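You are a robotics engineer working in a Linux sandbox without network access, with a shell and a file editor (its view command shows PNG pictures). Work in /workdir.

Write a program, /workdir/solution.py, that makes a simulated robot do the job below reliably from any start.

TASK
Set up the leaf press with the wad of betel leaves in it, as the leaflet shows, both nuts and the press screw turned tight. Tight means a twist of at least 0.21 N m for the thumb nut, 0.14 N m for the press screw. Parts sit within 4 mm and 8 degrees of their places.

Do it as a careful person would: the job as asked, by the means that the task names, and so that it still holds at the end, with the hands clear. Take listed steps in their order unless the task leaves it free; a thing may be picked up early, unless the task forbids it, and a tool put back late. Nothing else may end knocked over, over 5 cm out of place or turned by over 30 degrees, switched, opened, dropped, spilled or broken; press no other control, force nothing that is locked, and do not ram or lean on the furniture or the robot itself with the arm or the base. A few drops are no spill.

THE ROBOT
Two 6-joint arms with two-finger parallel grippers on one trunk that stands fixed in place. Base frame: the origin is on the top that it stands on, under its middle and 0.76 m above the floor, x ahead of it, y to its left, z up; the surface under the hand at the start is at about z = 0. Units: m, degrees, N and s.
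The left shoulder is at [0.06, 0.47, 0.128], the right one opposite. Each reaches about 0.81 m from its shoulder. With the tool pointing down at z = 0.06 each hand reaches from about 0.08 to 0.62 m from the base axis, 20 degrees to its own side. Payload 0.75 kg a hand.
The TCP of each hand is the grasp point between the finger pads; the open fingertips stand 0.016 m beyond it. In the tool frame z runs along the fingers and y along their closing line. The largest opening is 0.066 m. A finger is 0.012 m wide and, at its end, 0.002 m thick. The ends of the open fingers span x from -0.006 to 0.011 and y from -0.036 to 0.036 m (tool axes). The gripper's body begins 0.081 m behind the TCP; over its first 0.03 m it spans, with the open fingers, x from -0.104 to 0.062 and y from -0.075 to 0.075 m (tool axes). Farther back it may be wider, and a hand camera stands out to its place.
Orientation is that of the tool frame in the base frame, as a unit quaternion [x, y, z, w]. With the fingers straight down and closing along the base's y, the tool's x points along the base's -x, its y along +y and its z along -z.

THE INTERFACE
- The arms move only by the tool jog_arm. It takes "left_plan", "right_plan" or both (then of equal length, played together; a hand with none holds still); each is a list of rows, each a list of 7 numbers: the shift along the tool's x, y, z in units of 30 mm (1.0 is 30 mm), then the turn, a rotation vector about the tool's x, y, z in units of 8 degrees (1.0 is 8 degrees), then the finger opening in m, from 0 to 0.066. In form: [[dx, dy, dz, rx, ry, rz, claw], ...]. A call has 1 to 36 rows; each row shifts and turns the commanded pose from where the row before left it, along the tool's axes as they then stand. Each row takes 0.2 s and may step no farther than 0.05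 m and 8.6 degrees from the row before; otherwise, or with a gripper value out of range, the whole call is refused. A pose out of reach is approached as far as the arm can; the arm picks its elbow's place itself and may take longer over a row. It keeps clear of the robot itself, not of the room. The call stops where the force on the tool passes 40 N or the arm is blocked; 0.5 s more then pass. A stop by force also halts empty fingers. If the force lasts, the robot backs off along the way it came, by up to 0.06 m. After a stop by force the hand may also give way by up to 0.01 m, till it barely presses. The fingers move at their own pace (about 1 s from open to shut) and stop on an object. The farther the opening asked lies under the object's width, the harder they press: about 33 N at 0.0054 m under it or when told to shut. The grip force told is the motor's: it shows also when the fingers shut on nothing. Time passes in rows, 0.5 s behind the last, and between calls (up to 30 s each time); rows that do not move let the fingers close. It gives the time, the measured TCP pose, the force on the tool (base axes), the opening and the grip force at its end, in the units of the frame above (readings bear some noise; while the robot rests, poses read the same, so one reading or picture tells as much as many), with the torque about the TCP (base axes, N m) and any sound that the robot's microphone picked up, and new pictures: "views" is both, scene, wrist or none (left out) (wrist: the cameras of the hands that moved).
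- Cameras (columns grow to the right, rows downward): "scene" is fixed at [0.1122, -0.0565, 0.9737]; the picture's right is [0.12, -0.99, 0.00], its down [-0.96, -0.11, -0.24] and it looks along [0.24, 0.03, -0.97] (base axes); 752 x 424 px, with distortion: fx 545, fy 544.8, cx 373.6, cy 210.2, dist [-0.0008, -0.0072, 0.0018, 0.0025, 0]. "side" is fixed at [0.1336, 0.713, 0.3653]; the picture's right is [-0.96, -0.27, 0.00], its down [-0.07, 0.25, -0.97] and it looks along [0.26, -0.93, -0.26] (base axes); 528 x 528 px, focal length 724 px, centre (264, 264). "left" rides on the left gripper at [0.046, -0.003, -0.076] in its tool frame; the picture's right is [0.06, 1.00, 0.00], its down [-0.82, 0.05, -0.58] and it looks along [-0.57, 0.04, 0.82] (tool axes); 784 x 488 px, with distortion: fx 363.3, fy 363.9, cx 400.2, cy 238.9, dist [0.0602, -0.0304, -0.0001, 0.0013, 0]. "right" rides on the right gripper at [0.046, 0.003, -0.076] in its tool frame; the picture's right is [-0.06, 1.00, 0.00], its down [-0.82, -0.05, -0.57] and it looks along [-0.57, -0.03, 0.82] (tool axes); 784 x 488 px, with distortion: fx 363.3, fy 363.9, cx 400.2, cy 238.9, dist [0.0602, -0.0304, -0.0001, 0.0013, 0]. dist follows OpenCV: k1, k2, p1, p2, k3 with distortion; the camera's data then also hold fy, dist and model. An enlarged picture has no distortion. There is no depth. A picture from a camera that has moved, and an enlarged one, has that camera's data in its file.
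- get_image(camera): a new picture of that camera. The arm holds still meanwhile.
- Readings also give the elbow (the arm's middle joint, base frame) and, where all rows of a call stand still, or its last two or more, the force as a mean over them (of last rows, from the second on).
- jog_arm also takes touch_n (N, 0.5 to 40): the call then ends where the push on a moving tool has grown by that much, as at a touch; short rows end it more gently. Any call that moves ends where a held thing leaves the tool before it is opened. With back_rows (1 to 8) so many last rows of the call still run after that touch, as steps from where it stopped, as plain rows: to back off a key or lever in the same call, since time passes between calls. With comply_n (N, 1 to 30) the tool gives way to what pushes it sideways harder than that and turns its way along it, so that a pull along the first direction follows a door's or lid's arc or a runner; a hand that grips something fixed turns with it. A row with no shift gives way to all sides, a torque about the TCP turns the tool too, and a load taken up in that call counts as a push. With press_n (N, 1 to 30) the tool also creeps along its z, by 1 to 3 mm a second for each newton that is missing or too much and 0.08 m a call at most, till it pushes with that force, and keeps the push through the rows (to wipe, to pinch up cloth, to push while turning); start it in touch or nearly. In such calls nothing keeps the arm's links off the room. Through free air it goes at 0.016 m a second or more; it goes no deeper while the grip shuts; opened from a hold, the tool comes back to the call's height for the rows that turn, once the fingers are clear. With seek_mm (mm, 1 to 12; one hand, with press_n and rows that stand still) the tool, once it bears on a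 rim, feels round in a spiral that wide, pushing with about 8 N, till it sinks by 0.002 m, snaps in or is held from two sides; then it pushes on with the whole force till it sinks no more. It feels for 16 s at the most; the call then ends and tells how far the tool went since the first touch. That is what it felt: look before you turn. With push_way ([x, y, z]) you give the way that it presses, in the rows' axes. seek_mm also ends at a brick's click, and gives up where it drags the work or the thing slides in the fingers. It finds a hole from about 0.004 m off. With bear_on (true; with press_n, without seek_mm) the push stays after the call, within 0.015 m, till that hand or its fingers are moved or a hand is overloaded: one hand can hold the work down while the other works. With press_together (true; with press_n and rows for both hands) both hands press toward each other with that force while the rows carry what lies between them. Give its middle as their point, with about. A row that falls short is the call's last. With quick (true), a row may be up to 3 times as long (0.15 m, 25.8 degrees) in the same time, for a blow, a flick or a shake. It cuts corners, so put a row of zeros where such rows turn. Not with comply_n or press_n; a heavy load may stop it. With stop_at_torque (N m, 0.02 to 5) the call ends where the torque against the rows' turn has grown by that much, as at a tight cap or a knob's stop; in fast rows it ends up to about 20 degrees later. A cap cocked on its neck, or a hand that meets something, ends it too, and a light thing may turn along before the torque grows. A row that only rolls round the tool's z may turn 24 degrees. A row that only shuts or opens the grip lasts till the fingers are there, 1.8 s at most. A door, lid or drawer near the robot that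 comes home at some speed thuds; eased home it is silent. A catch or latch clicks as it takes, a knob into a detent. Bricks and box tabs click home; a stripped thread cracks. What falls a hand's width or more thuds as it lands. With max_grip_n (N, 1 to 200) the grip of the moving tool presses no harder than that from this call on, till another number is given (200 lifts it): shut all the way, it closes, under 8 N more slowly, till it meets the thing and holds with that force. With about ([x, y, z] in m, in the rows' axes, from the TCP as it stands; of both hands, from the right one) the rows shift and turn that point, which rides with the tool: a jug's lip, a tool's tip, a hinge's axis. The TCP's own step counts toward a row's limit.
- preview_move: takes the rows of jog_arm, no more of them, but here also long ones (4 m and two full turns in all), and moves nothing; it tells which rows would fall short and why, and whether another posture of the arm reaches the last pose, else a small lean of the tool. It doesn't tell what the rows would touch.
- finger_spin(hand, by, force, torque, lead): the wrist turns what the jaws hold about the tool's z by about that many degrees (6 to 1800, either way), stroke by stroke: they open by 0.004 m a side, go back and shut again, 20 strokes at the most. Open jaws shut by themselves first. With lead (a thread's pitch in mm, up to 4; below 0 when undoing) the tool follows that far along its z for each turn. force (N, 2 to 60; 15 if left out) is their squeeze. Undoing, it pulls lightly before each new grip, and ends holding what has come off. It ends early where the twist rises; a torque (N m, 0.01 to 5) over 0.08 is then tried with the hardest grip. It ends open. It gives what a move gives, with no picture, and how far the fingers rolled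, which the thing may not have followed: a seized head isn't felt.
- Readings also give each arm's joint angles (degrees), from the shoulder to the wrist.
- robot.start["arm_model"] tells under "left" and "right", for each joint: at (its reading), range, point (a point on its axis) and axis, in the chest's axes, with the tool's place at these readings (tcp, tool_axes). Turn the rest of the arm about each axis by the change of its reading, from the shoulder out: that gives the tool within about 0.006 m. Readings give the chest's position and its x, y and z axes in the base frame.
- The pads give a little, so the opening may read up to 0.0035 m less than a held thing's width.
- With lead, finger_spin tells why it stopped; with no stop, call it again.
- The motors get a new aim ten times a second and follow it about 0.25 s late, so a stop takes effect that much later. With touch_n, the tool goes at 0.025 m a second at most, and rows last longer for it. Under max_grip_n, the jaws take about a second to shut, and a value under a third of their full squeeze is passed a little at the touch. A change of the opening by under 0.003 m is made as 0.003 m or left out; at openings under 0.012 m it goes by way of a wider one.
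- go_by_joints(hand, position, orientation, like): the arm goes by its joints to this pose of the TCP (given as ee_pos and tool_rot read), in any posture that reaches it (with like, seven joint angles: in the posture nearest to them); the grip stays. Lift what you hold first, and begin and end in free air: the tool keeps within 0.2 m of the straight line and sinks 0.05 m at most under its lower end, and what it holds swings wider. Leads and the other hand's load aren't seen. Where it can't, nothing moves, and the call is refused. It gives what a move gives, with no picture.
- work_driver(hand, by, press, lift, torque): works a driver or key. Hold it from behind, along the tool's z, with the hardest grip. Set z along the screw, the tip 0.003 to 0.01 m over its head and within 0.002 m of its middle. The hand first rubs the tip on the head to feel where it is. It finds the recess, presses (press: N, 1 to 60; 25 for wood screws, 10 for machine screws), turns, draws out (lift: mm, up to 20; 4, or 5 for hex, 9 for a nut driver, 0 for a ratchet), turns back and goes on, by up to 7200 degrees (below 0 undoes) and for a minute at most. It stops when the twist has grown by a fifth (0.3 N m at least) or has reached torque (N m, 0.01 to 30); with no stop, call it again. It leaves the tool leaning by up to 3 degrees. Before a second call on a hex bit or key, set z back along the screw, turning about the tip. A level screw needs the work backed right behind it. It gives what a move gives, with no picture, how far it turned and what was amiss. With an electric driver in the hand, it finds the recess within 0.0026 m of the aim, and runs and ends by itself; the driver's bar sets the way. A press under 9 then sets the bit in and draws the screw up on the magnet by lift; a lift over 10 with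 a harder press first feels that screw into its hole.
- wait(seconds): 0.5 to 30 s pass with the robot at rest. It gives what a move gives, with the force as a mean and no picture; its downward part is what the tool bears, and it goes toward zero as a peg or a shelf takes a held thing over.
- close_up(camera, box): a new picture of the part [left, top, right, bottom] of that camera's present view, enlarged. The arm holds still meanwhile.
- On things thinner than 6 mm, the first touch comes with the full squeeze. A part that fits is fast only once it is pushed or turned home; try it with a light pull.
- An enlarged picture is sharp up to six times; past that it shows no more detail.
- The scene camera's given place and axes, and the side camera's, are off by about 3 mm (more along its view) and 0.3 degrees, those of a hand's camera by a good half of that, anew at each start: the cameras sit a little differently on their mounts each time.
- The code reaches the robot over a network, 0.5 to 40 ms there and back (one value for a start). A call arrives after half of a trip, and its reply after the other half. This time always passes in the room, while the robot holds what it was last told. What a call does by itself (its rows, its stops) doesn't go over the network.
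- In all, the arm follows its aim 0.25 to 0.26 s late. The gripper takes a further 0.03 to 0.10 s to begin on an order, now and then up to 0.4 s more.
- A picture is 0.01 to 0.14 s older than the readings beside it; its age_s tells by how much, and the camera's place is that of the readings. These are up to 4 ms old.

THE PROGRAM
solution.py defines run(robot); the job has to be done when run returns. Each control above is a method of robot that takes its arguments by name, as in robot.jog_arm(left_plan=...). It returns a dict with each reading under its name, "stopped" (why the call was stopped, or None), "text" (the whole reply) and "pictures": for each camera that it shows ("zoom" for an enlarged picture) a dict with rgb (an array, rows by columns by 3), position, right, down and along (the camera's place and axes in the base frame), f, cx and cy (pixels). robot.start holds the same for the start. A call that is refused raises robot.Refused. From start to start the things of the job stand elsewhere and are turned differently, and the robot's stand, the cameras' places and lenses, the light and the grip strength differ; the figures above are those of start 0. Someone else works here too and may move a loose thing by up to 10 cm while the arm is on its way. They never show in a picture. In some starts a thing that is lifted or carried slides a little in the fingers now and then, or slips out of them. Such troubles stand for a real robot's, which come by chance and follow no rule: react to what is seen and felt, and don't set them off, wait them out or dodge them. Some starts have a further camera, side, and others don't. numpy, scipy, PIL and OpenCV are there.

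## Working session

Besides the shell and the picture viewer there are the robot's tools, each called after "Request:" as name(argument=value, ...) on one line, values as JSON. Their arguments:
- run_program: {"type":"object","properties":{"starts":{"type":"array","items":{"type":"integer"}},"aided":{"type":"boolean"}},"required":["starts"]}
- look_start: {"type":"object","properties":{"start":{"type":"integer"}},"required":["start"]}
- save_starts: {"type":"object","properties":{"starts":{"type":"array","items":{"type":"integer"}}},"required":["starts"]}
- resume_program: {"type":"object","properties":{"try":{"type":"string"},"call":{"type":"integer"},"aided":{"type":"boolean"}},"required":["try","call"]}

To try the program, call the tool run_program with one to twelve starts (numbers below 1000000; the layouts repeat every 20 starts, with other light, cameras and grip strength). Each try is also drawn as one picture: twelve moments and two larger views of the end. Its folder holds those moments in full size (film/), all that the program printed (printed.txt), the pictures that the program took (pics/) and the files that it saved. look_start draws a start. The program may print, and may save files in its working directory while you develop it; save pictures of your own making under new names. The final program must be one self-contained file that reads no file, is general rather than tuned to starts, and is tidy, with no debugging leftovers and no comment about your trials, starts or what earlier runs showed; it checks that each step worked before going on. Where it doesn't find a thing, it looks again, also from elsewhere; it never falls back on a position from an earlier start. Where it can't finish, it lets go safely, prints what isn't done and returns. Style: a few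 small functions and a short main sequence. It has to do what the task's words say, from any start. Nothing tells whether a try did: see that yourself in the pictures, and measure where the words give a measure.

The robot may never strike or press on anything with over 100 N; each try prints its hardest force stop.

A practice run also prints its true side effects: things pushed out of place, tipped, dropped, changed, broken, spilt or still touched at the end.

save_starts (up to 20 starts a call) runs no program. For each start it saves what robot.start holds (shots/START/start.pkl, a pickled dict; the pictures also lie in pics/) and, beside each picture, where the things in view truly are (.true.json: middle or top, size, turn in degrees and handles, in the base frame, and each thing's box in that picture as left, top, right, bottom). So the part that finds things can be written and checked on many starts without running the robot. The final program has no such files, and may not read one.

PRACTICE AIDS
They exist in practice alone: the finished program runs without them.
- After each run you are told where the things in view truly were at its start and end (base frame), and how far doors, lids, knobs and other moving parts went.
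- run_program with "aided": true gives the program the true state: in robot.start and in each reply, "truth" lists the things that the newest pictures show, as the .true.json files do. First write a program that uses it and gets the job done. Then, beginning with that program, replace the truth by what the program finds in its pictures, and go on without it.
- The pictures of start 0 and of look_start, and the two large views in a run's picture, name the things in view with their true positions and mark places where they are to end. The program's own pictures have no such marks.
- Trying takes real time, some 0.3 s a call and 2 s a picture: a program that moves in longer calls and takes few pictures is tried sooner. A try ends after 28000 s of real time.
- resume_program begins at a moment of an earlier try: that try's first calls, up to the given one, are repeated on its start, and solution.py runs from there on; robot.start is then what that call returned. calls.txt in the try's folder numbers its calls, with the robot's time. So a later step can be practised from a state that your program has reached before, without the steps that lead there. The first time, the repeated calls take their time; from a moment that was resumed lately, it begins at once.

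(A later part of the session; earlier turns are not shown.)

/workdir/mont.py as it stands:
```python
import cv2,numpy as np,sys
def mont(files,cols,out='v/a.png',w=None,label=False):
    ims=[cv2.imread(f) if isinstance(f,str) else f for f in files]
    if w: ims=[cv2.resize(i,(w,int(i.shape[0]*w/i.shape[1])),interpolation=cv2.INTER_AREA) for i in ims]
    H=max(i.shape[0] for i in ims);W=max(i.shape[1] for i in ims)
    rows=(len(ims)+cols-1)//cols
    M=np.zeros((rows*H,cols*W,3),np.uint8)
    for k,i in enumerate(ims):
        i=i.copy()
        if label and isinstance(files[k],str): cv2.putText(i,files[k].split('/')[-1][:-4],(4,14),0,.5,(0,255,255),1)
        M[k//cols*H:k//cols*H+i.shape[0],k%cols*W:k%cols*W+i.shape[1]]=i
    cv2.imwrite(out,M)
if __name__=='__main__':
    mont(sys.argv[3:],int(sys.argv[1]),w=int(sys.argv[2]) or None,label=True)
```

```bash
cd /workdir; cat runs/004*/log.txt
```

```text
left [250. 420. 270.] err [ 0.  -1.4  0.5] [-0.8 -0.2  0.3] [4.0, -1.9, 3.3] [0.03, -0.08, 0.09] 2.8 None
clock: 2.8
left_ee_pos: [0.25, 0.4186, 0.2705]
left_tool_rot: [-0.003, 1.0, -0.007, 0.002]
left_ft_force: [4.0, -1.9, 3.3]
left_moment: [0.03, -0.08, 0.09]
left_grip_width: 0.066
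left_finger_force: 0.2
left_joint angles: [14.4, -30.2, 0.0, 110.0, 0.8, 99.9, 14.8]
left_elbow: [-0.036, 0.4951, 0.4171]
right_ee_pos: [0.3401, -0.2429, 0.2502]
right_tool_rot: [-0.002, 1.0, -0.007, -0.007]
right_ft_force: [0.2, -0.5, -0.7]
right_moment: [0.12, 0.0, 0.02]
right_grip_width: 0.066
right_finger_force: 0.0
right_joint angles: [39.0, 1.1, 0.0, 84.5, 0.0, 95.6, 38.8]
right_elbow: [0.1112, -0.4289, 0.427]
left joints allow a turn about the tool's z of: [190.0, -160.0]
chest position: [0.0, 0.0002, 0.128]
chest axes: [[1.0, 0.0, 0.0], [0.0, 1.0, 0.0], [0.0, 0.0, 1.0]]
right [ 250. -450.  270.] err [1.7 1.3 0.5] [ 0.5  0.  -0.2] [4.1, 1.2, 2.7] [-0.03, -0.06, -0.09] 5.0 None
right [ 250. -220.  200.] err [-0.3 -3.1 -0.8] [-0.2  0.1 -0.1] [-2.1, -4.5, -2.4] [-0.04, 0.09, 0.03] 7.7 None
right [ 250. -220.  200.] err [ 0.2 -2.3 -1.2] [-0.2  0.1 -0.1] [-3.3, -3.5, -1.6] [0.04, 0.07, 0.07] 8.5 None
right [ 250. -220.  200.] err [ 0.2 -2.2 -1.1] [-0.2  0.1 -0.1] [-2.5, -5.4, -2.3] [-0.04, 0.07, 0.03] 9.2 None
right [ 250. -220.  200.] err [ 0.3 -2.1 -1. ] [-0.2  0.1 -0.1] [-2.8, -4.6, -3.2] [-0.03, 0.07, 0.03] 10.0 None
right [ 252. -220.  200.] err [-1.3 -1.5 -1.2] [-0.2  0.1 -0.1] [-3.1, -3.7, -3.3] [0.03, 0.07, 0.04] 10.7 None
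right [ 254. -220.  200.] err [-2.5 -0.4 -0.4] [-0.1  0.   0. ] [-4.7, -3.5, -3.6] [0.16, -0.05, -0.08] 11.5 None
right [ 256. -220.  200.] err [-2.6  0.2 -0.8] [-0.2  0.1  0. ] [-4.0, -3.5, -2.4] [0.05, 0.04, -0.09] 12.2 None
right [ 258. -220.  200.] err [-2.7  0.1 -0.4] [-0.1  0.  -0.1] [-4.1, -3.6, -2.2] [0.08, -0.01, -0.09] 13.0 None
right [ 256. -220.  200.] err [-0.7 -0.1 -0.3] [-0.2  0.  -0.1] [-1.8, -1.5, -1.9] [0.07, -0.04, -0.04] 13.7 None
right [ 254. -220.  200.] err [ 1.3 -0.1 -0.3] [-0.2  0.  -0.1] [1.8, 0.6, 0.6] [-0.03, 0.08, 0.06] 14.4 None
right [ 252. -220.  200.] err [ 2.3  0.8 -0.5] [-0.2  0.  -0.2] [3.8, 3.6, 1.8] [-0.02, 0.11, 0.09] 15.2 None
right [ 250. -220.  200.] err [ 1.4  1.6 -1.9] [-0.3  0.1 -0.2] [5.1, 4.6, 1.9] [-0.04, 0.1, 0.09] 15.9 None
right [ 248. -220.  200.] err [ 1.6  0.7 -1.8] [-0.3  0.1 -0.2] [4.9, 5.2, 2.2] [-0.05, 0.09, 0.08] 16.7 None
right [ 248. -218.  200.] err [ 0.3 -0.6 -1.7] [-0.3  0.1 -0.2] [2.1, 1.4, 0.0] [-0.08, 0.08, 0.09] 17.4 None
right [ 248. -216.  200.] err [-0.2 -2.2 -1.5] [-0.3  0.1 -0.2] [-1.5, -3.8, -4.1] [0.11, 0.01, 0.09] 18.2 None
right [ 248. -214.  200.] err [-0.1 -2.  -0.1] [-0.1  0.  -0.2] [-2.5, -4.8, -2.9] [0.11, 0.0, 0.05] 18.9 None
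right [ 248. -212.  200.] err [-0.6 -2.9  0.3] [-0.1  0.  -0.2] [-3.1, -5.2, -3.9] [0.12, 0.0, 0.06] 19.7 None
right [ 248. -214.  200.] err [-0.5 -0.8  0. ] [-0.2  0.  -0.2] [-1.8, -3.3, -2.7] [0.11, 0.0, -0.01] 20.4 None
right [ 248. -216.  200.] err [-0.5  1.2  0. ] [-0.2  0.  -0.1] [1.4, 1.4, -0.2] [-0.04, 0.11, -0.05] 21.1 None
right [ 248. -218.  200.] err [ 0.5  1.9 -0.7] [-0.3  0.1 -0.1] [3.2, 5.5, 1.7] [-0.03, 0.1, -0.09] 21.9 None
right [ 248. -220.  200.] err [-0.6  2.3 -1.6] [-0.3  0.1 -0.1] [3.2, 7.1, 2.2] [-0.05, 0.08, -0.11] 22.6 None
right [ 248. -222.  200.] err [-0.4  1.5 -1.4] [-0.3  0.1 -0.1] [4.3, 5.4, 0.5] [-0.02, 0.06, -0.11] 23.4 None
right [ 248. -222.  202.] err [-0.8  0.6 -3.4] [-0.5  0.2 -0.1] [-0.5, 1.7, -1.6] [0.12, 0.0, -0.06] 24.1 None
right [ 248. -222.  204.] err [-1.2 -0.1 -4.6] [-0.7  0.5 -0.1] [-1.0, -0.2, -3.3] [0.07, -0.01, -0.07] 24.9 None
right [ 248. -222.  206.] err [-1.4 -0.1 -4.9] [-0.7  0.5 -0.1] [-1.5, -0.1, -3.7] [0.13, -0.05, -0.05] 25.6 None
right [ 248. -222.  208.] err [-1.   0.  -5.3] [-0.7  0.5 -0.1] [-1.5, 0.3, -3.3] [0.08, -0.01, -0.07] 26.4 None
right [ 248. -222.  206.] err [-0.8  0.2 -3.2] [-0.6  0.3 -0.1] [1.8, 2.6, -1.2] [-0.06, 0.05, -0.02] 27.1 None
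right [ 248. -222.  204.] err [-0.4  1.3 -1. ] [-0.3  0.1 -0.1] [2.2, 3.3, 0.9] [-0.04, 0.08, 0.0] 27.9 None
right [ 248. -222.  202.] err [0.2 1.7 0.1] [-0.2  0.  -0.1] [2.4, 5.0, 1.9] [-0.04, 0.07, 0.0] 28.6 None
right [ 248. -222.  200.] err [0.3 1.6 0.5] [-0.2  0.  -0.1] [2.5, 4.3, 2.5] [-0.04, 0.07, -0.06] 29.3 None
right [ 248. -222.  198.] err [0.2 1.5 0.6] [-0.1 -0.1 -0.1] [1.9, 3.6, 2.3] [-0.06, 0.07, -0.07] 30.1 None
right [ 350. -220.  150.] err [-2.2 -1.9 -0.2] [-0.3  0.2 -0.2] [-4.6, -3.6, -1.5] [-0.09, 0.05, -0.04] 31.4 None
right [ 350. -220.   80.] err [0.7 1.  6.2] [ 0.3 -0.5 -0.1] [0.1, 1.8, 2.2] [-0.05, 0.03, -0.05] 32.6 None
right [ 250. -220.   80.] err [ 3.3  2.2 -0.5] [-0.3  0.2 -0.1] [4.6, 4.3, -0.7] [-0.03, 0.08, 0.03] 34.0 None
right [ 250. -220.   80.] err [ 2.1  0.7 -0.7] [-0.2  0.1 -0.7] [4.1, 5.1, -0.4] [-0.04, 0.06, -0.07] 36.1 None
right [ 250. -220.   80.] err [ 2.5  0.2 -1.2] [-0.4 -0.2 -0. ] [3.2, 4.0, -0.8] [-0.02, 0.11, 0.04] 39.7 None
right [ 250. -220.  220.] err [ 0.4 -0.6 -5.8] [-0.7  0.3 -0.8] [0.2, -0.2, -4.2] [0.07, -0.02, -0.09] 41.9 None
right [300. -30. 200.] err [ 0.4 -3.4 -2.3] [-0.2 -0.1 -0.2] [-3.7, -9.5, -4.5] [0.07, 0.05, 0.07] 43.8 None
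right [300. -30. 200.] err [ 1.9 -2.2 -0.7] [-0.4 -0.3 -0.6] [-4.7, -8.8, -4.5] [0.05, 0.06, -0.08] 45.7 None
right [300. -30. 200.] err [ 2.1 -2.  -1.1] [-0.7 -0.1 -0.6] [-3.7, -6.9, -3.1] [0.0, -0.09, -0.06] 47.5 None
right [300. -30. 200.] err [ 3.  -0.2 -1.1] [-0.3 -0.3  0.1] [2.4, 4.2, 3.4] [-0.05, 0.07, 0.1] 51.2 None
right [300. -30. 200.] err [ 2.5 -0.4 -1.2] [-0.5 -0.3  0.1] [0.3, -2.2, 0.0] [0.03, -0.1, 0.03] 53.2 None
right [ 250. -450.  270.] err [0.  2.1 2. ] [ 0.6 -0.3 -0.2] [3.1, 1.3, 2.3] [-0.01, -0.09, -0.08] 56.8 None
left [150. 150. 200.] err [-1.4  2.9  2.1] [ 0.  -0.2  0. ] [-0.9, 5.5, -2.7] [0.05, 0.06, -0.09] 59.3 None
left [250. 150. 200.] err [-3.1  2.9  0.3] [ 0.  -0.3  0.3] [-4.1, 5.0, -2.7] [-0.07, -0.08, 0.1] 60.7 None
left [350. 150. 200.] err [-3.   2.4  1.5] [-0.1 -0.1  0.3] [-5.7, 6.4, -2.2] [-0.02, -0.1, 0.07] 62.0 None
left [320. 150. 100.] err [ 2.5 -0.1  4.2] [-0.6 -0.5  0.1] [1.3, -0.7, 2.7] [0.06, 0.01, -0.07] 63.4 None
left [240. 130. 100.] err [ 2.3 -1.8 -2.1] [ 0.3  0.1 -0.1] [3.7, -6.0, -0.4] [0.08, 0.05, -0.06] 64.6 None
left [240. 130. 100.] err [ 1.2 -0.7 -2.1] [0.3 0.  0.4] [1.9, -3.6, -0.5] [0.02, -0.02, 0.04] 67.5 None
left [300.   0. 200.] err [3.7 0.2 1. ] [ 0.3 -0.1 -0. ] [-3.6, 11.2, -4.1] [-0.03, 0.06, -0.09] 69.3 None
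left [300.   0. 200.] err [ 2.7 -0.6 -4.4] [ 0.7  0.2 -0.4] [-0.9, 2.8, -1.9] [-0.07, -0.06, -0.09] 70.7 None
left [300.   0. 200.] err [ 2.1 -0.2 -5.6] [1.  0.2 0.8] [-2.0, 5.1, -4.3] [-0.04, -0.1, 0.09] 73.7 None
```

```bash
cd /workdir; ls runs/004*/pics | grep png | tr '\n' ' '; python3 mont.py 3 620 $(ls runs/004*/pics/*right.png | tail -n +2)
```

```text
000_left.png 000_right.png 000_scene.png 000_side.png 004_scene.png 005_zoom.png 006_zoom.png 007_zoom.png 008_zoom.png 009_zoom.png 010_zoom.png 011_right.png 046_right.png 048_right.png 049_right.png 050_right.png 051_right.png 053_right.png 054_right.png 055_right.png 057_right.png 058_right.png 060_right.png 063_left.png 064_left.png 065_left.png 067_left.png 068_left.png 069_left.png 071_side.png 072_left.png 073_left.png 074_side.png 075_left.png 077_side.png 
```

View /workdir/v/a.png

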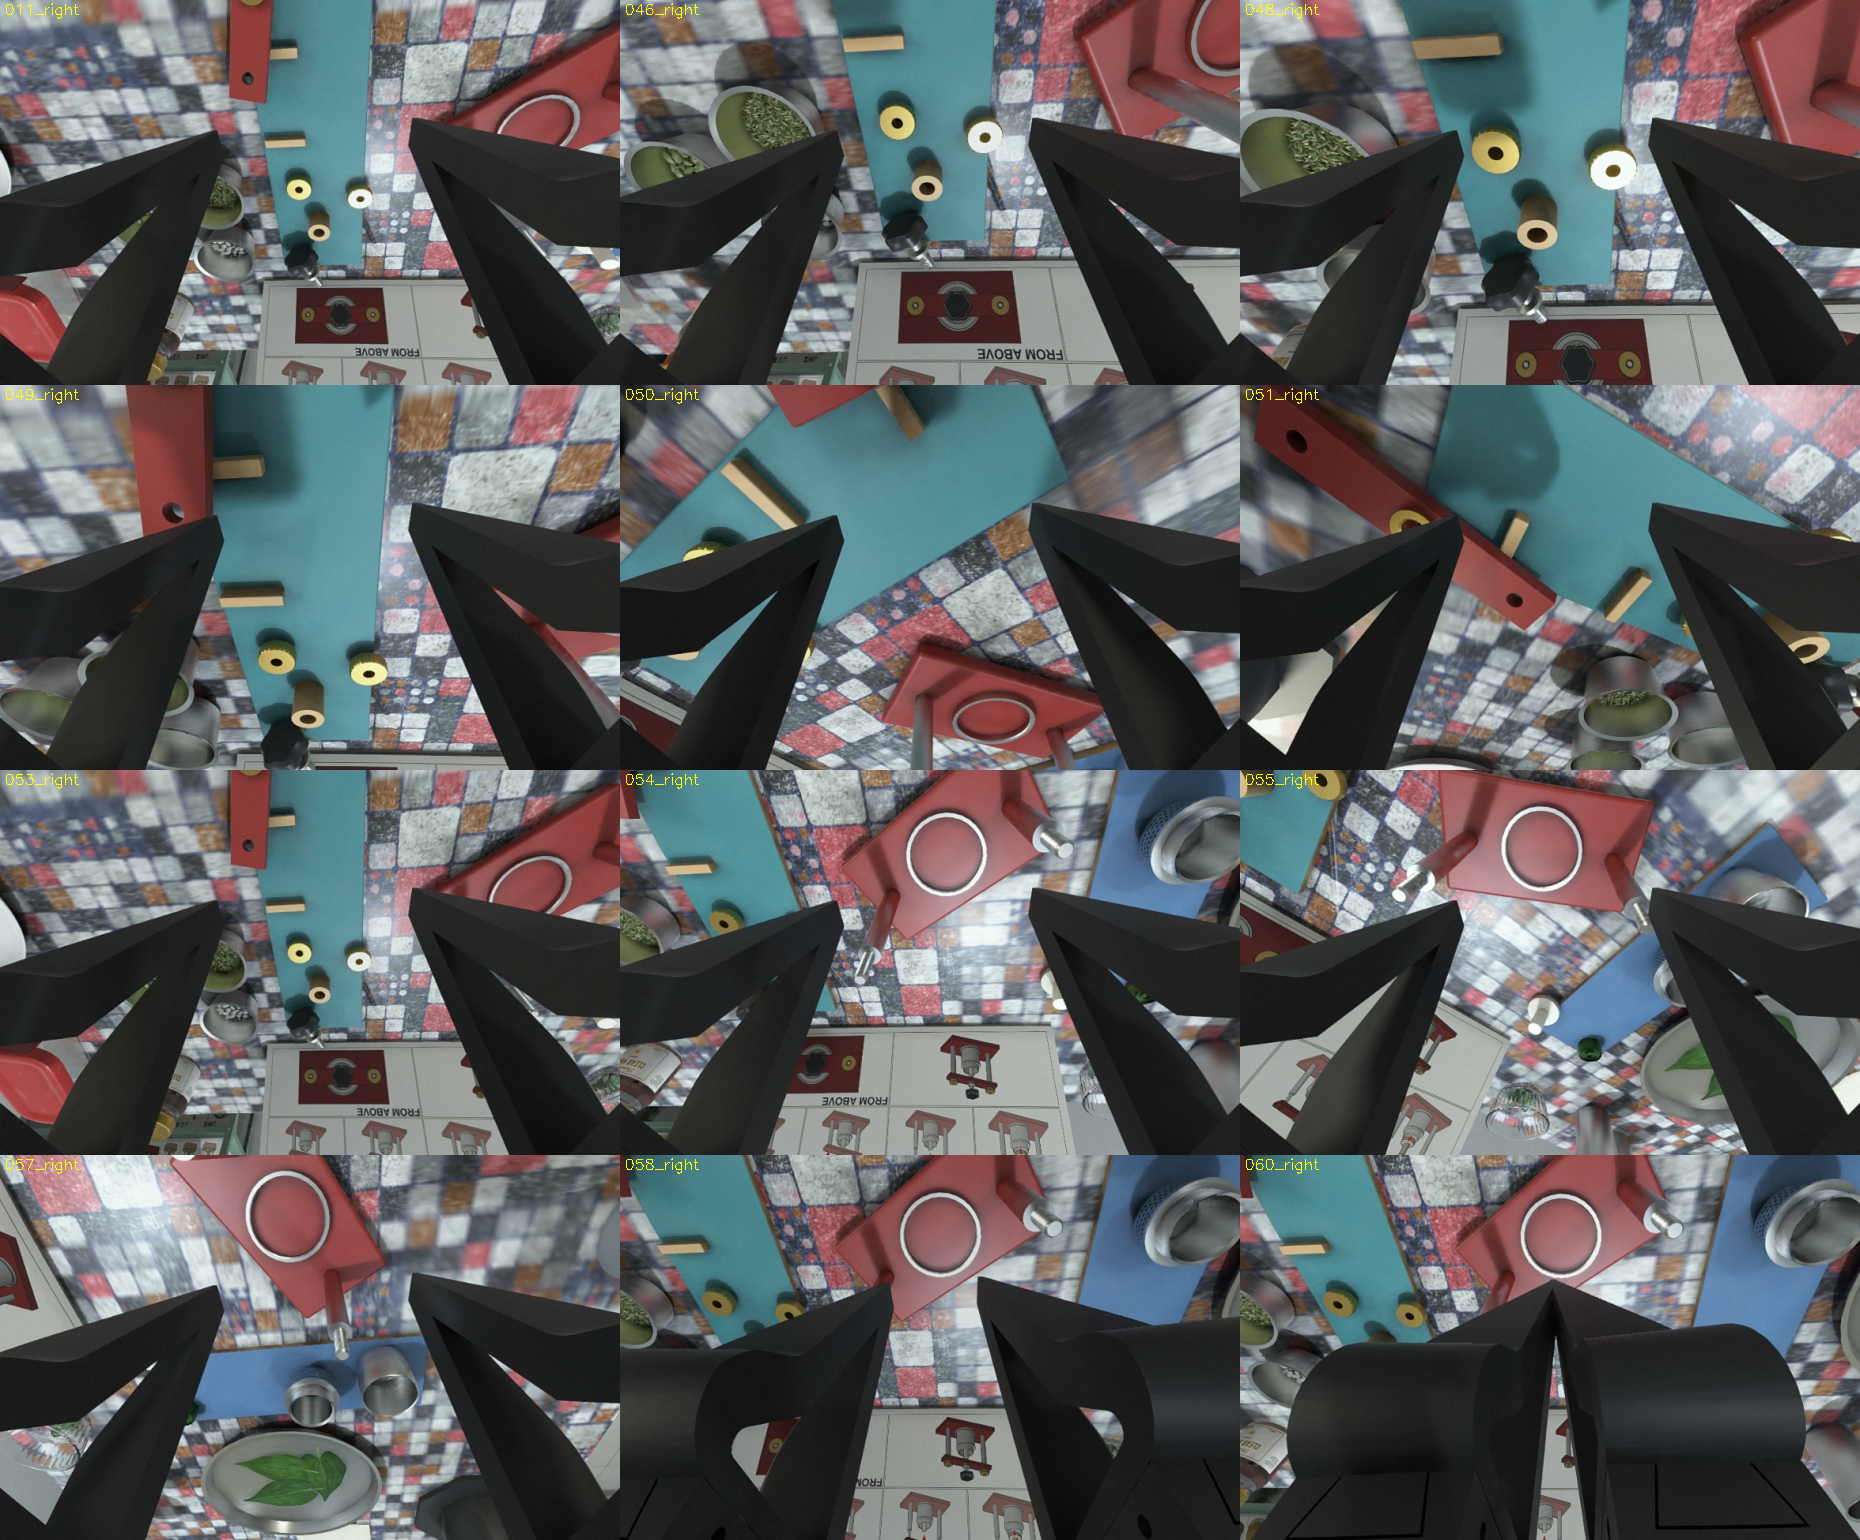

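```bash
cd /workdir; mkdir -p src; cat > src/a_cam.py <<'E'
import numpy as np
import cv2
from scipy.optimize import least_squares
from scipy.spatial.transform import Rotation

UP = np.array([0.0, 0.0, 1.0])


def unit(v):
    v = np.asarray(v, float)
    return v / np.linalg.norm(v, axis=-1, keepdims=True)


def rot(v):
    return cv2.Rodrigues(np.asarray(v, float))[0]


def rotvec(R):
    return Rotation.from_matrix(R).as_rotvec()


def pose(R=None, p=(0, 0, 0)):
    T = np.eye(4)
    T[:3, :3] = np.eye(3) if R is None else R
    T[:3, 3] = p
    return T


def inv(T):
    return pose(T[:3, :3].T, -T[:3, :3].T @ T[:3, 3])


def apply(T, P):
    return np.asarray(P) @ T[:3, :3].T + T[:3, 3]


def nudge(T, x):
    return pose(rot(x[3:6]) @ T[:3, :3], T[:3, 3] + x[:3])


class View:
    """A picture without distortion, and the camera's pose T."""

    def __init__(self, pic):
        self.K = np.array([[pic["f"], 0, pic["cx"]], [0, pic.get("fy", pic["f"]), pic["cy"]], [0, 0, 1.0]])
        self.rgb = np.ascontiguousarray(pic["rgb"])
        if "dist" in pic:
            self.rgb = cv2.undistort(self.rgb, self.K, np.asarray(pic["dist"], float))
        axes = np.array([pic["right"], pic["down"], pic["along"]], float).T
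        self.T = self.told = pose(Rotation.from_matrix(axes).as_matrix(), pic["position"])
        self.free = np.full(self.rgb.shape[:2], 255, np.uint8)

    def project(self, P, T=None):
        q = apply(inv(self.T if T is None else T), P)
        return (q[..., :2] / np.maximum(q[..., 2:], 1e-3)) * self.K[[0, 1], [0, 1]] + self.K[:2, 2]

    def ortho(self, img, corner, size, step, z=0.0, T=None):
        Ti = inv(self.T if T is None else T)
        plane = np.array([[step, 0, corner[0]], [0, step, corner[1]], [0, 0, z], [0, 0, 1]])
        return cv2.warpPerspective(img, self.K @ Ti[:3] @ plane, size, flags=cv2.INTER_LINEAR | cv2.WARP_INVERSE_MAP)
E
cat > t_loc.py <<'E'
import sys,pickle,time
exec(open('src/a_cam.py').read())
L=pickle.load(open(sys.argv[1],'rb'))
C=(-0.05,-0.55); SZ=(750,1100); ST=.001
zs=[View(d['pictures']['zoom']) for d in L if d['tag']=='zoom']
sc=[View(d['pictures']['scene']) for d in L if d['tag']=='scene'][0]
acc=sc.ortho(sc.rgb,C,SZ,ST).astype(np.float32)*1e-3; W=np.full(SZ[::-1],1e-3,np.float32)
for z in zs:
    m=cv2.erode(z.ortho(z.free,C,SZ,ST),np.ones((3,3)))==255
    acc+=z.ortho(z.rgb,C,SZ,ST)*m[...,None]; W+=m
M=(acc/W[...,None]).astype(np.uint8)
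cv2.imwrite('v/map.png',M[:,:,::-1]); np.save('v/map.npy',M)
for z in zs: print(z.K[0,0])
E
python3 t_loc.py runs/004*/log.pkl
```

```text
1465.4
1521.7
1441.5
1515.9
1450.4
1515.1
```

View /workdir/v/map.png

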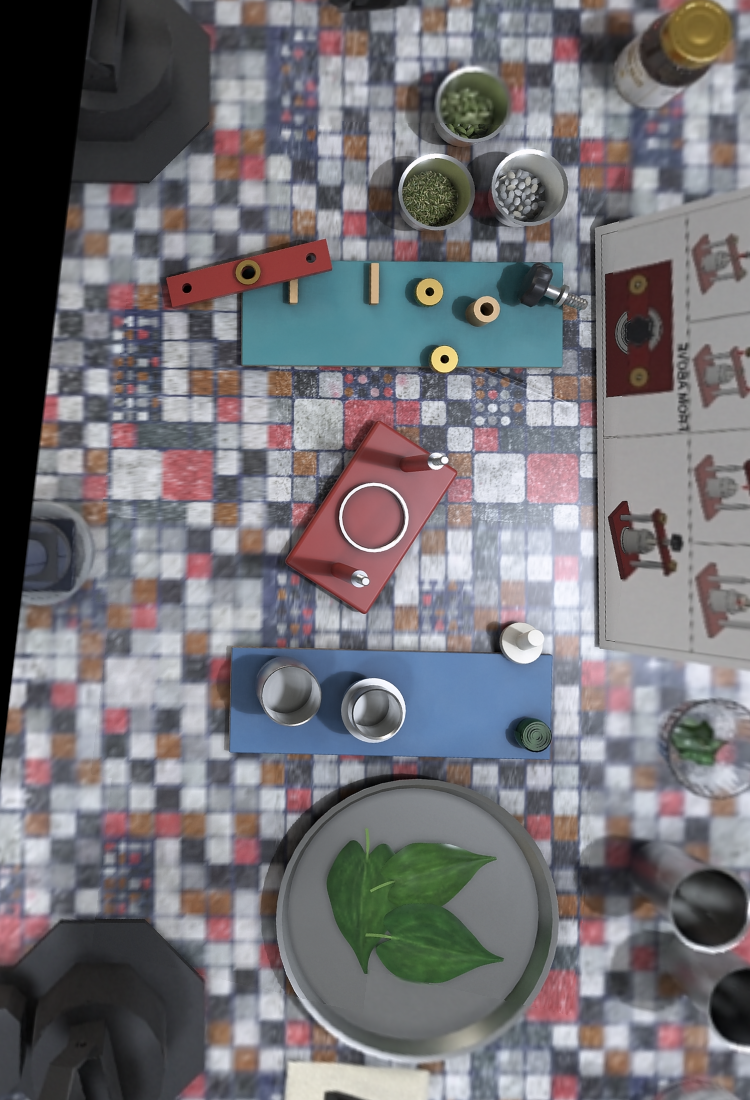

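```bash
cd /workdir; cat > src/b_map.py <<'E'
def blur(img, sigma):
    return cv2.GaussianBlur(img, (0, 0), sigma)


def disc(r):
    return cv2.getStructuringElement(cv2.MORPH_ELLIPSE, (2 * r + 1, 2 * r + 1))


def pattern(rgb, ok, fine, wide):
    """Band-passed brightness with even contrast, blind to light, colour cast and what is not ok."""
    w = ok.astype(np.float32)
    g = np.log(rgb.astype(np.float32).mean(axis=2) + 12)
    mean = lambda a, s: blur(a * w, s) / (blur(w, s) + 1e-4)
    band = (mean(g, fine) - mean(g, wide)) * w
    energy = np.sqrt(mean(band * band, 2 * wide))
    return band / (energy + 0.03), energy


def peak(score):
    """Place (column, row) and height of the highest score, between pixels; None if it lies on the border."""
    _, top, _, (u, v) = cv2.minMaxLoc(score)
    if not (0 < u < score.shape[1] - 1 and 0 < v < score.shape[0] - 1):
        return None
    s = score[v - 1:v + 2, u - 1:u + 2].astype(float)
    g = np.array([s[1, 2] - s[1, 0], s[2, 1] - s[0, 1]]) / 2
    xy = (s[2, 2] + s[0, 0] - s[0, 2] - s[2, 0]) / 4
    H = np.array([[s[1, 0] + s[1, 2] - 2 * top, xy], [xy, s[0, 1] + s[2, 1] - 2 * top]])
    sharp = np.linalg.eigvalsh(-H)
    if sharp[0] < 0.12 * sharp[1] or sharp[1] <= 0:
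        return None
    return np.array([u, v]) - np.clip(np.linalg.solve(H, g), -1, 1), top


class Cloth:
    """The table top as the scene camera shows it; a hand camera finds its true pose on this pattern."""
    CORNER, SIZE, STEP = (-0.06, -0.56), (780, 1120), 0.001

    def __init__(self, views):
        total, weight = 0, 1e-6
        for view in views:
            w = (cv2.erode(self.flat(view, view.free), disc(1)) == 255) * view.K[0, 0] ** 6
            total, weight = total + self.flat(view, view.rgb) * w[..., None], weight + w
        self.rgb = (total / weight[..., None]).astype(np.uint8)
        self.ok = weight > 1
        self.hide(np.zeros_like(self.ok))

    def flat(self, view, img, z=0.0):
        return view.ortho(img, self.CORNER, self.SIZE, self.STEP, z)

    def hide(self, mask):
        self.ok &= ~mask
        small = cv2.resize(self.rgb, None, fx=0.5, fy=0.5, interpolation=cv2.INTER_AREA)
        self.layers = {1: (pattern(self.rgb, self.ok, 1.0, 4)[0], self.ok),
                       2: (pattern(small, self.ok[::2, ::2], 1.0, 6)[0], self.ok[::2, ::2])}

    def matches(self, view, T, level, half, reach, least):
        """Pairs of a point on the table and the pixel that shows it."""
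        ref, ref_ok = self.layers[level]
        step = self.STEP * level
        corner = np.array(self.CORNER) + (level - 1) * self.STEP / 2
        soft = blur(view.rgb, max(0.3, 0.4 * step * view.K[0, 0] / T[2, 3] * 0.8))
        img = view.ortho(soft, corner, ref.shape[::-1], step, T=T)
        ok = view.ortho(view.free, corner, ref.shape[::-1], step, T=T) == 255
        v, u = np.mgrid[:ref.shape[0], :ref.shape[1]]
        dx, dy = corner[0] + u * step - T[0, 3], corner[1] + v * step - T[1, 3]
        ok &= (np.hypot(dx, dy) < 2.2 * T[2, 3]) & (dx * T[0, 2] + dy * T[1, 2] > T[2, 3] * T[2, 2])
        cur, energy = pattern(img, ok, 1.0, 2 + 2 * level)
        full = cv2.blur((ok & ref_ok if reach < 8 else ok).astype(np.float32), (2 * half + 1,) * 2) > (0.97 if level == 1 else 0.75)
        use = full & (energy > 0.035)
        gap = max(half // 2, int(np.sqrt(use.sum() / 260)))
        m, points, pixels = half + reach, [], []
        for r, c in zip(*np.nonzero(use & (u % gap == 0) & (v % gap == 0))):
            if m <= r < ref.shape[0] - m and m <= c < ref.shape[1] - m:
                found = peak(cv2.matchTemplate(ref[r - m:r + m + 1, c - m:c + m + 1],
                                               cur[r - half:r + half + 1, c - half:c + half + 1], cv2.TM_CCOEFF_NORMED))
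                if found and found[1] > least:
                    points.append([*(corner + (found[0] - reach + (c, r)) * step), 0])
                    pixels.append([*(corner + np.array([c, r]) * step), 0])
        return np.reshape(points, (-1, 3)), view.project(np.reshape(pixels, (-1, 3)), T)

    def locate(self, view, guess):
        """The camera's true pose and its covariance, from a guess that may be some degrees off; None if lost."""
        P, uv = self.matches(view, guess, 2, 10, int(np.clip(120 * guess[2, 3], 12, 32)), 0.45)
        if len(P) < 5:
            return None
        rays = unit(np.c_[(uv - view.K[:2, 2]) / view.K[[0, 1], [0, 1]], np.ones(len(uv))]) @ guess[:3, :3].T
        aims = unit(P - guess[:3, 3])
        best = []
        for pair in np.random.default_rng(0).integers(len(P), size=(150, 2)):
            if rays[pair[0]] @ rays[pair[1]] < 0.995:
                turn = Rotation.align_vectors(aims[pair], rays[pair])[0]
                agree = np.flatnonzero(np.linalg.norm(turn.apply(rays) - aims, axis=1) < 0.025)
                if len(agree) > len(best) and turn.magnitude() < 0.25:
                    best = agree
        if len(best) < 5:
            return None
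        x, P, uv = np.zeros(6), P[best], uv[best]
        for noise, level, half, reach in ((0.002, 2, 8, 6), (0.001, 1, 11, 4), (0.0004, 1, 11, 3), (0.0002, 0, 0, 0)):
            scale = view.K[0, 0] * noise / np.linalg.norm(P - guess[:3, 3], axis=1)[:, None]
            miss = lambda x: np.r_[((view.project(P, nudge(guess, x)) - uv) / scale).ravel(), x[:3] / 0.008, x[3:] / 0.15]
            fit = least_squares(miss, x, loss="cauchy", x_scale=0.01)
            x = fit.x
            if level:
                P, uv = self.matches(view, nudge(guess, x), level, half, reach, 0.6)
                if len(P) < 5:
                    return None
        good = np.linalg.norm(fit.fun[:-6].reshape(-1, 2), axis=1) < 2.5
        view.dbg = (uv, good, np.median(np.linalg.norm(fit.fun[:-6].reshape(-1, 2), axis=1)))
        if good.sum() < 8:
            return None
        return nudge(guess, x), 4 * np.linalg.inv(fit.jac.T @ fit.jac)
E
cat > t_loc.py <<'E'
import sys,pickle,time
exec(open('src/a_cam.py').read());exec(open('src/b_map.py').read())
from mont import mont
np.set_printoptions(suppress=True,precision=2,linewidth=200)
L=pickle.load(open(sys.argv[1],'rb'))
zs=[View(d['pictures']['zoom']) for d in L if d['tag']=='zoom']
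sc=[View(d['pictures']['scene']) for d in L if d['tag']=='scene'][0]
cl=Cloth([sc]+zs)
out=[]
for d in L:
    for h in ('left','right'):
        if h in d.get('pictures',{}):
            v=View(d['pictures'][h]); t=time.time()
            g=v.rgb.max(axis=2); dark=cv2.morphologyEx((blur(g,1.5)<60).astype(np.uint8),cv2.MORPH_OPEN,disc(9))
            v.free[cv2.dilate(dark,disc(6))>0]=0
            r=cl.locate(v,v.told)
            if r is None: print(h,'lost'); out.append(v.rgb[:,:,::-1].copy());continue
            T,C=r; Tt=pose(Rotation.from_quat(d[h+'_tool_rot']).as_matrix(),d[h+'_ee_pos'])
            true=T@inv(v.told)@Tt
            print(h,Tt[:3,3],'cam',(T[:3,3]-v.told[:3,3])*1e3,'tcp',(true[:3,3]-Tt[:3,3])*1e3,'rot',np.degrees(rotvec(T[:3,:3]@v.told[:3,:3].T)),'sd',np.sqrt(np.diag(C))[:3]*1e3,v.dbg[1].sum(),len(v.dbg[1]),round(v.dbg[2],2),round(time.time()-t,2))
            im=v.rgb[:,:,::-1].copy()
            for p,gd in zip(*v.dbg[:2]): cv2.circle(im,tuple(int(a) for a in p),3,(0,255,0) if gd else (0,0,255),-1)
            out.append(im)
mont(out,5,w=380)
E
python3 t_loc.py runs/004*/log.pkl
```

```text
left [0.33 0.11 0.22] cam [-3.67 10.15  1.02] tcp [-6.58  7.86 -0.72] rot [ 0.21  2.29 -3.36] sd [0.38 0.33 0.34] 62 110 2.28 0.56
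right [ 0.34 -0.24  0.25] cam [-2.33  1.94 -0.26] tcp [-3.49  1.57 -0.93] rot [-0.67  0.9   0.65] sd [0.25 0.36 0.2 ] 60 129 2.7 0.54
right [ 0.25 -0.22  0.2 ] cam [-2.15 -0.61  0.42] tcp [-3.1  -1.37 -0.12] rot [-0.98  0.74  0.66] sd [0.14 0.25 0.14] 95 156 1.68 0.45
right [ 0.35 -0.22  0.15] cam [-5.97  2.26  1.01] tcp [-7.07  1.91  0.35] rot [-0.72  0.85  0.77] sd [0.28 0.39 0.24] 70 117 1.82 0.53
right [ 0.35 -0.22  0.09] cam [-1.85  1.89  3.34] tcp [-3.08  1.37  2.58] rot [-0.76  0.94  0.59] sd [0.23 0.2  0.23] 59 97 1.47 0.53
right [ 0.25 -0.22  0.08] cam [1.54 1.29 0.47] tcp [ 0.59  0.4  -0.07] rot [-0.95  0.74  0.46] sd [0.13 0.21 0.14] 121 147 0.84 0.54
right [ 0.25 -0.22  0.08] cam [-2.23  1.33  0.48] tcp [-3.09 -0.06 -0.49] rot [-0.97  0.74 -0.2 ] sd [0.17 0.19 0.17] 118 147 0.59 0.5
right [ 0.25 -0.22  0.08] cam [-1.88  0.74 -0.53] tcp [-1.74 -0.04 -0.05] rot [-0.99  0.65  1.34] sd [0.28 0.17 0.16] 155 175 1.28 0.53
right [ 0.25 -0.22  0.21] cam [-2.13  1.53 -1.78] tcp [-3.    0.48 -2.25] rot [-0.92  0.67  0.22] sd [0.19 0.32 0.17] 92 137 1.8 0.52
right [ 0.3  -0.03  0.2 ] cam [-3.44 -0.99 -1.05] tcp [-4.24 -2.   -1.49] rot [-1.1   0.62  0.55] sd [0.42 0.4  0.35] 81 109 0.92 0.46
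right [ 0.3  -0.03  0.2 ] cam [-3.88  0.75 -0.88] tcp [-4.79 -0.53 -1.8 ] rot [-1.08  0.59  0.24] sd [0.33 0.23 0.2 ] 84 138 1.78 0.54
right [ 0.3  -0.03  0.2 ] cam [-3.99  0.28 -0.96] tcp [-4.91 -1.24 -1.9 ] rot [-1.14  0.64  0.07] sd [0.24 0.13 0.13] 89 125 0.93 0.52
right [ 0.3  -0.03  0.2 ] cam [-3.24 -0.2  -1.64] tcp [-3.89 -0.96 -2.02] rot [-0.97  0.52  0.62] sd [0.42 0.54 0.4 ] 70 102 1.24 0.53
right [ 0.3  -0.03  0.2 ] cam [-3.61  1.03 -1.75] tcp [-4.19 -0.1  -2.06] rot [-1.19  0.47  0.54] sd [0.26 0.17 0.2 ] 64 118 2.13 0.54
left [0.15 0.15 0.2 ] cam [-1.   12.41  2.55] tcp [-3.77 12.12  0.9 ] rot [ 1.51  2.19 -2.91] sd [0.11 0.21 0.11] 109 154 1.09 0.52
left [0.25 0.15 0.2 ] cam [-5.75  9.32  2.27] tcp [-8.87  7.83  0.38] rot [ 0.72  2.44 -3.1 ] sd [0.2  0.26 0.19] 79 119 1.78 0.46
left [0.35 0.15 0.2 ] cam [-6.82 12.23  0.81] tcp [-9.67  9.26 -0.93] rot [-0.28  2.2  -3.31] sd [0.34 0.41 0.25] 58 114 2.48 0.53
left [0.32 0.15 0.1 ] cam [-2.46  9.38  4.56] tcp [-5.65  8.02  2.64] rot [ 0.42  2.45 -2.45] sd [0.16 0.32 0.35] 101 150 1.48 0.54
left [0.24 0.13 0.1 ] cam [ 1.06 10.34  2.6 ] tcp [-2.01  9.64  0.79] rot [ 0.86  2.4  -2.38] sd [0.1  0.16 0.14] 122 168 1.13 0.55
left [0.24 0.13 0.1 ] cam [-0.5   8.78  1.68] tcp [-5.09  9.89  1.02] rot [ 0.83  2.56 -1.53] sd [0.21 0.13 0.2 ] 143 169 0.68 0.52
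left [0.3 0.  0.2] cam [ 2.35 12.71  0.77] tcp [-3.45 11.31 -1.08] rot [ 0.76  2.59 -4.34] sd [0.23 0.15 0.14] 83 119 1.03 0.53
left [ 0.3 -0.   0.2] cam [ 1.87 10.98  2.87] tcp [-2.24  9.07  0.83] rot [ 0.88  2.51 -4.11] sd [0.31 0.29 0.21] 100 122 0.73 0.51
left [ 0.3  -0.    0.19] cam [3.88 7.71 0.29] tcp [-2.23  9.6   0.24] rot [ 0.86  2.71 -3.31] sd [0.2  0.12 0.14] 145 178 1.4 0.54
```

View /workdir/v/a.png

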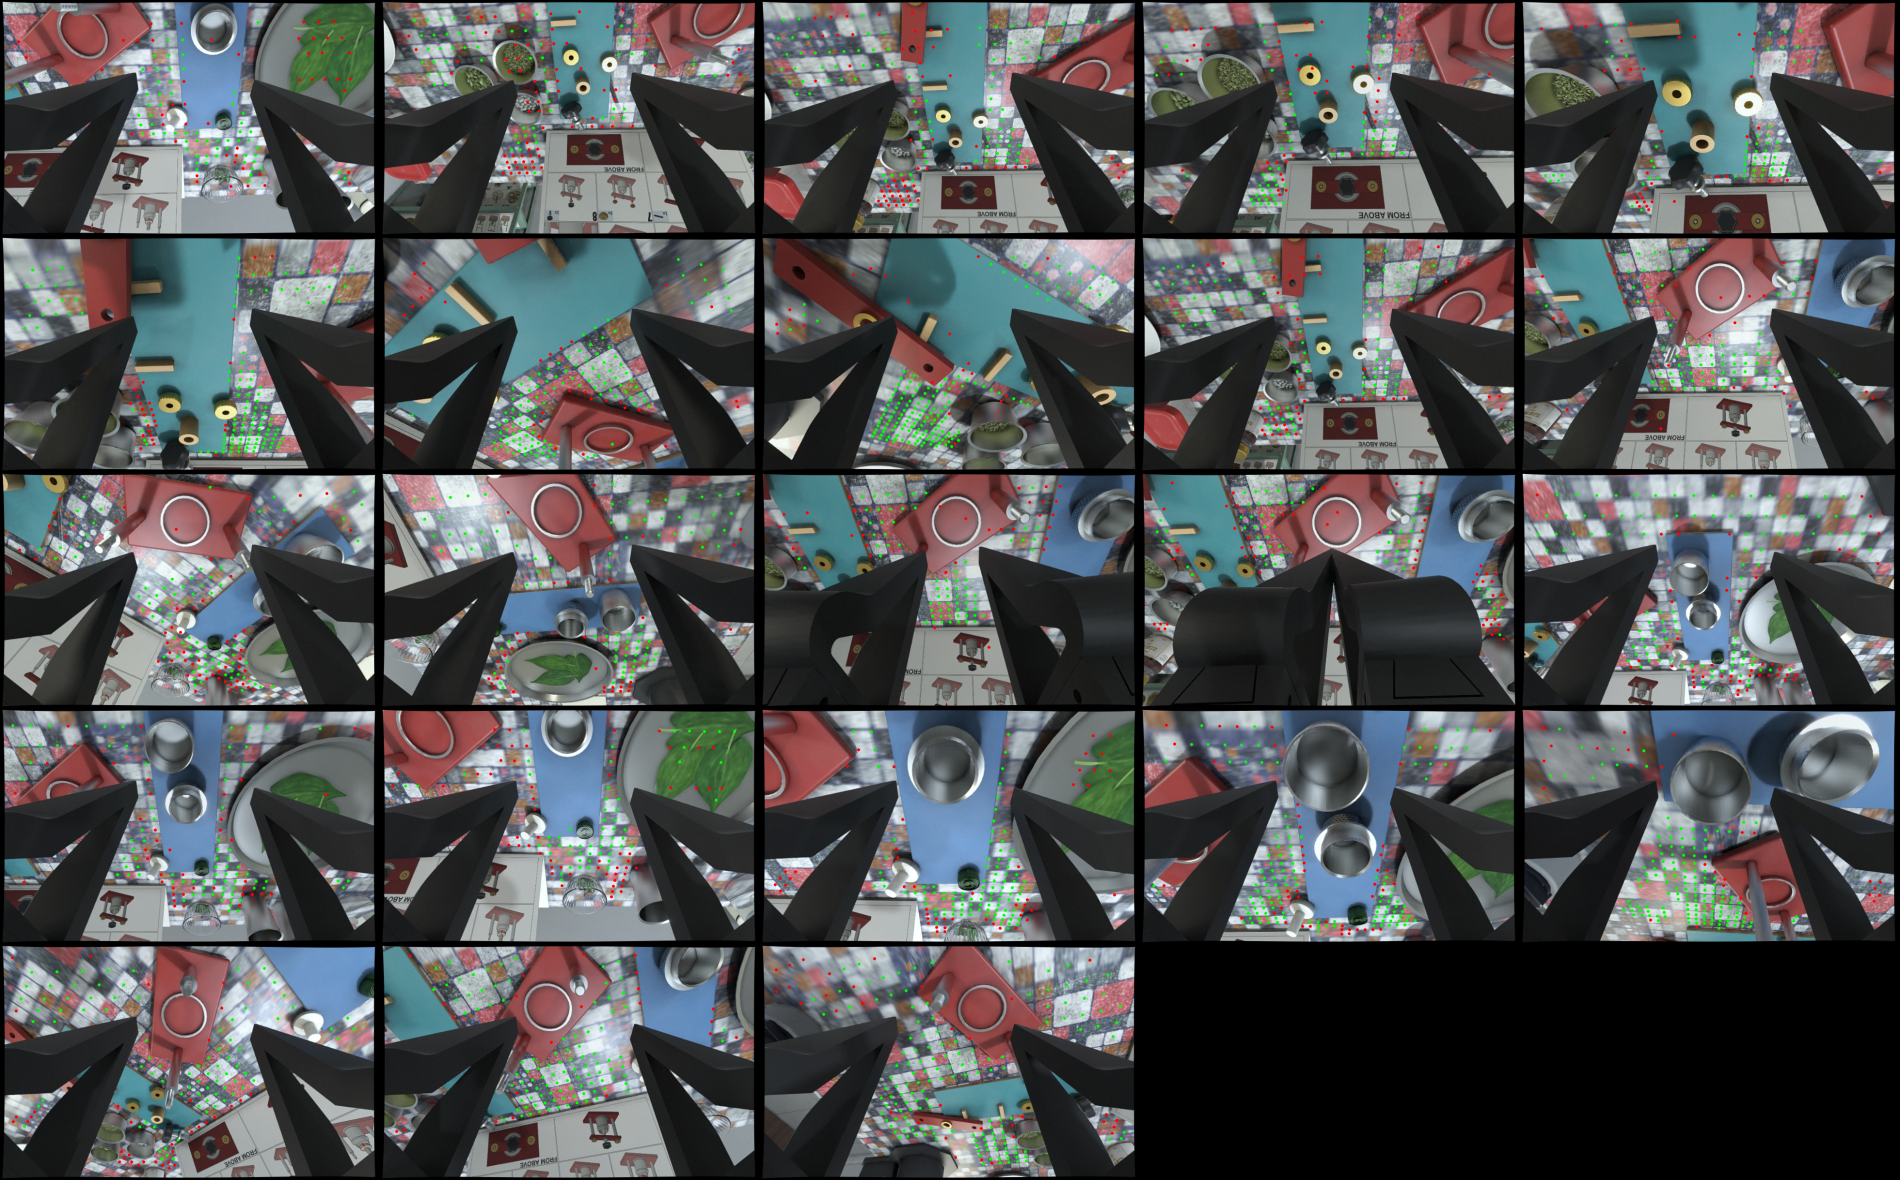

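```bash
cd /workdir; cat > solution.py <<'E'
import numpy as np, cv2, pickle
from scipy.spatial.transform import Rotation as Ro
LOG=[]
def run(robot):
    st={'r':robot.start}
    def rec(tag,r):
        d=dict(r); d['tag']=tag; LOG.append(d)
        if 'left_ee_pos' in r: st['r']=r
        return r
    rec('start',robot.start)
    def pose(h):
        r=st['r']; return np.array(r[h+'_ee_pos']),Ro.from_quat(r[h+'_tool_rot'])
    cmd={h:pose(h) for h in ('left','right')}
    def go(h,p,R=None,w=.066,views=None,hold=0,step=.03,tag='go'):
        p0,R0=cmd[h]; p=np.array(p,float); R=R or R0
        rv=(R0.inv()*R).as_rotvec()
        n=max(1,int(np.ceil(max(np.linalg.norm(p-p0)/step,np.degrees(np.linalg.norm(rv))/8))))
        rows=[]
        for i in range(n):
            Ri=R0*Ro.from_rotvec(rv*i/n)
            rows.append(list(Ri.inv().apply((p-p0)/n)/.03)+list(np.degrees(rv/n)/8)+[w])
        rows+=[[0]*6+[w]]*hold
        kw={h+'_plan':rows}
        if views: kw['views']=views
        r=robot.jog_arm(**kw); r['cmd']=(h,p,R.as_quat()); rec(tag,r); cmd[h]=(p,R)
        return r
    D=Ro.from_quat([0,1,0,0])
    Z=lambda a:Ro.from_euler('z',a,degrees=True)
    go('left',[.25,.45,.27],D)
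    go('right',[.25,-.45,.27],D)
    rec('scene',robot.get_image(camera='scene'))
    def box(cam,P,half,asp=1.77):
        c=robot.start['pictures'][cam]; H,W=c['rgb'].shape[:2]
        d=np.array(P)-c['position']; z=d@c['along']
        u=c['cx']+c['f']*(d@c['right'])/z; v=c['cy']+c['f']*(d@c['down'])/z
        h=c['f']*half/z
        return [int(max(0,u-h*asp)),int(max(0,v-h)),int(min(W,u+h*asp)),int(min(H,v+h))]
    for P in ([.2,.18,0],[.4,.18,0],[.2,-.18,0],[.4,-.18,0],[.2,0,0],[.4,0,0]):
        rec('zoom',robot.close_up(camera='scene',box=box('scene',P,.14)))
    h='left'
    P=np.array([.3,.15,.12])
    for a,w in ((16,.066),(-74,.066),(-74,.03)):
        go(h,P,Z(a)*D,w=w,hold=3,views='wrist',tag='grip')
        rec('sidez',robot.close_up(camera='side',box=box('side',P+[0,0,.04],.07,1)))
        rec('sidez',robot.close_up(camera='side',box=box('side',P+[0,0,.11],.14,1)))
    P=np.array([.26,.02,.19])
    go(h,[.3,.15,.2],D); go(h,P,D,w=.03,views='wrist',tag='hy')
    for d in ([.003,0,0],)*5+([-.003,0,0],)*6+([0,.003,0],)*5+([0,-.003,0],)*6+([0,0,.004],)*5+([0,0,-.004],)*7:
        go(h,cmd[h][0]+d,w=.03,views='wrist',tag='hy')
    pickle.dump(LOG,open('log.pkl','wb'))
E
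```

```text
(no output)
```

Request:
run_program(starts=[0])

```text
start 0: the program ran to its end; ended at 45 s after 54 calls; force stops 0; side effects: none; picture: runs/005_start0/film.png
truly, at the start (base frame, m): leaf press frame middle [0.325, -0.035, 0.072], turned -57.0 degrees; juice beaker middle [0.239, 0.132, 0.034], turned 110.0 degrees; strainer basket middle [0.321, 0.15, 0.033], turned -89.0 degrees; betel leaf wad middle [0.485, 0.178, 0.017], turned 10.0 degrees; piston middle [0.474, 0.084, 0.027], turned 63.0 degrees; crossbar middle [0.201, -0.274, 0.019], turned 168.0 degrees; thumb nut middle [0.378, -0.257, 0.015], turned 36.0 degrees; thumb nut middle [0.393, -0.191, 0.015], turned -28.0 degrees; press screw middle [0.5, -0.254, 0.029], turned 112.0 degrees; strainer board middle [0.346, 0.15, 0.004], turned -89.0 degrees; crossbar board middle [0.355, -0.238, 0.017], turned -90.0 degrees; steel cup of fennel seeds middle [0.38, -0.35, 0.02], turned -90.0 degrees; steel cup of rock sugar middle [0.47, -0.355, 0.02], turned -90.0 degrees; fresh betel leaf middle [0.397, 0.316, 0.005], its own corners [[0.359, 0.355, 0.005], [0.345, 0.306, 0.006], [0.402, 0.29, 0.005], [0.416, 0.337, 0.004]], 100% lying open; fresh betel leaf middle [0.321, 0.355, 0.005], its own corners [[0.297, 0.298, 0.004], [0.355, 0.304, 0.005], [0.324, 0.42, 0.004], [0.321, 0.42, 0.004]], 100% lying open; steel cup of cardamom pods middle [0.415, -0.435, 0.02], turned -90.0 degrees
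truly, at the end (base frame, m): leaf press frame middle [0.325, -0.035, 0.072], turned -57.0 degrees; juice beaker middle [0.239, 0.132, 0.034], turned 110.0 degrees; strainer basket middle [0.321, 0.15, 0.033], turned -89.0 degrees; betel leaf wad middle [0.485, 0.178, 0.017], turned 10.0 degrees; piston middle [0.474, 0.084, 0.027], turned 63.0 degrees; crossbar middle [0.201, -0.274, 0.019], turned 168.0 degrees; thumb nut middle [0.378, -0.257, 0.015], turned 36.0 degrees; thumb nut middle [0.393, -0.191, 0.015], turned -28.0 degrees; press screw middle [0.5, -0.254, 0.029], turned 112.0 degrees; strainer board middle [0.346, 0.15, 0.004], turned -89.0 degrees; steel cup of fennel seeds middle [0.38, -0.35, 0.02], turned -90.0 degrees; steel cup of cardamom pods middle [0.415, -0.435, 0.02], turned -90.0 degrees; side plate middle [0.31, -0.635, 0.01], turned -90.0 degrees; crossbar board middle [0.355, -0.238, 0.017], turned -90.0 degrees; steel cup of rock sugar middle [0.47, -0.355, 0.02], turned -90.0 degrees; fresh betel leaf middle [0.397, 0.316, 0.005], its own corners [[0.359, 0.355, 0.005], [0.345, 0.306, 0.006], [0.402, 0.29, 0.005], [0.416, 0.337, 0.004]], 100% lying open
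```

```bash
cd /workdir; python3 mont.py 3 0 $(ls runs/005*/pics/*zoom.png | tail -n 6 | sed -n '1~2p') $(ls runs/005*/pics/*zoom.png | tail -n 6 | sed -n '2~2p')
```

```text
(no output)
```

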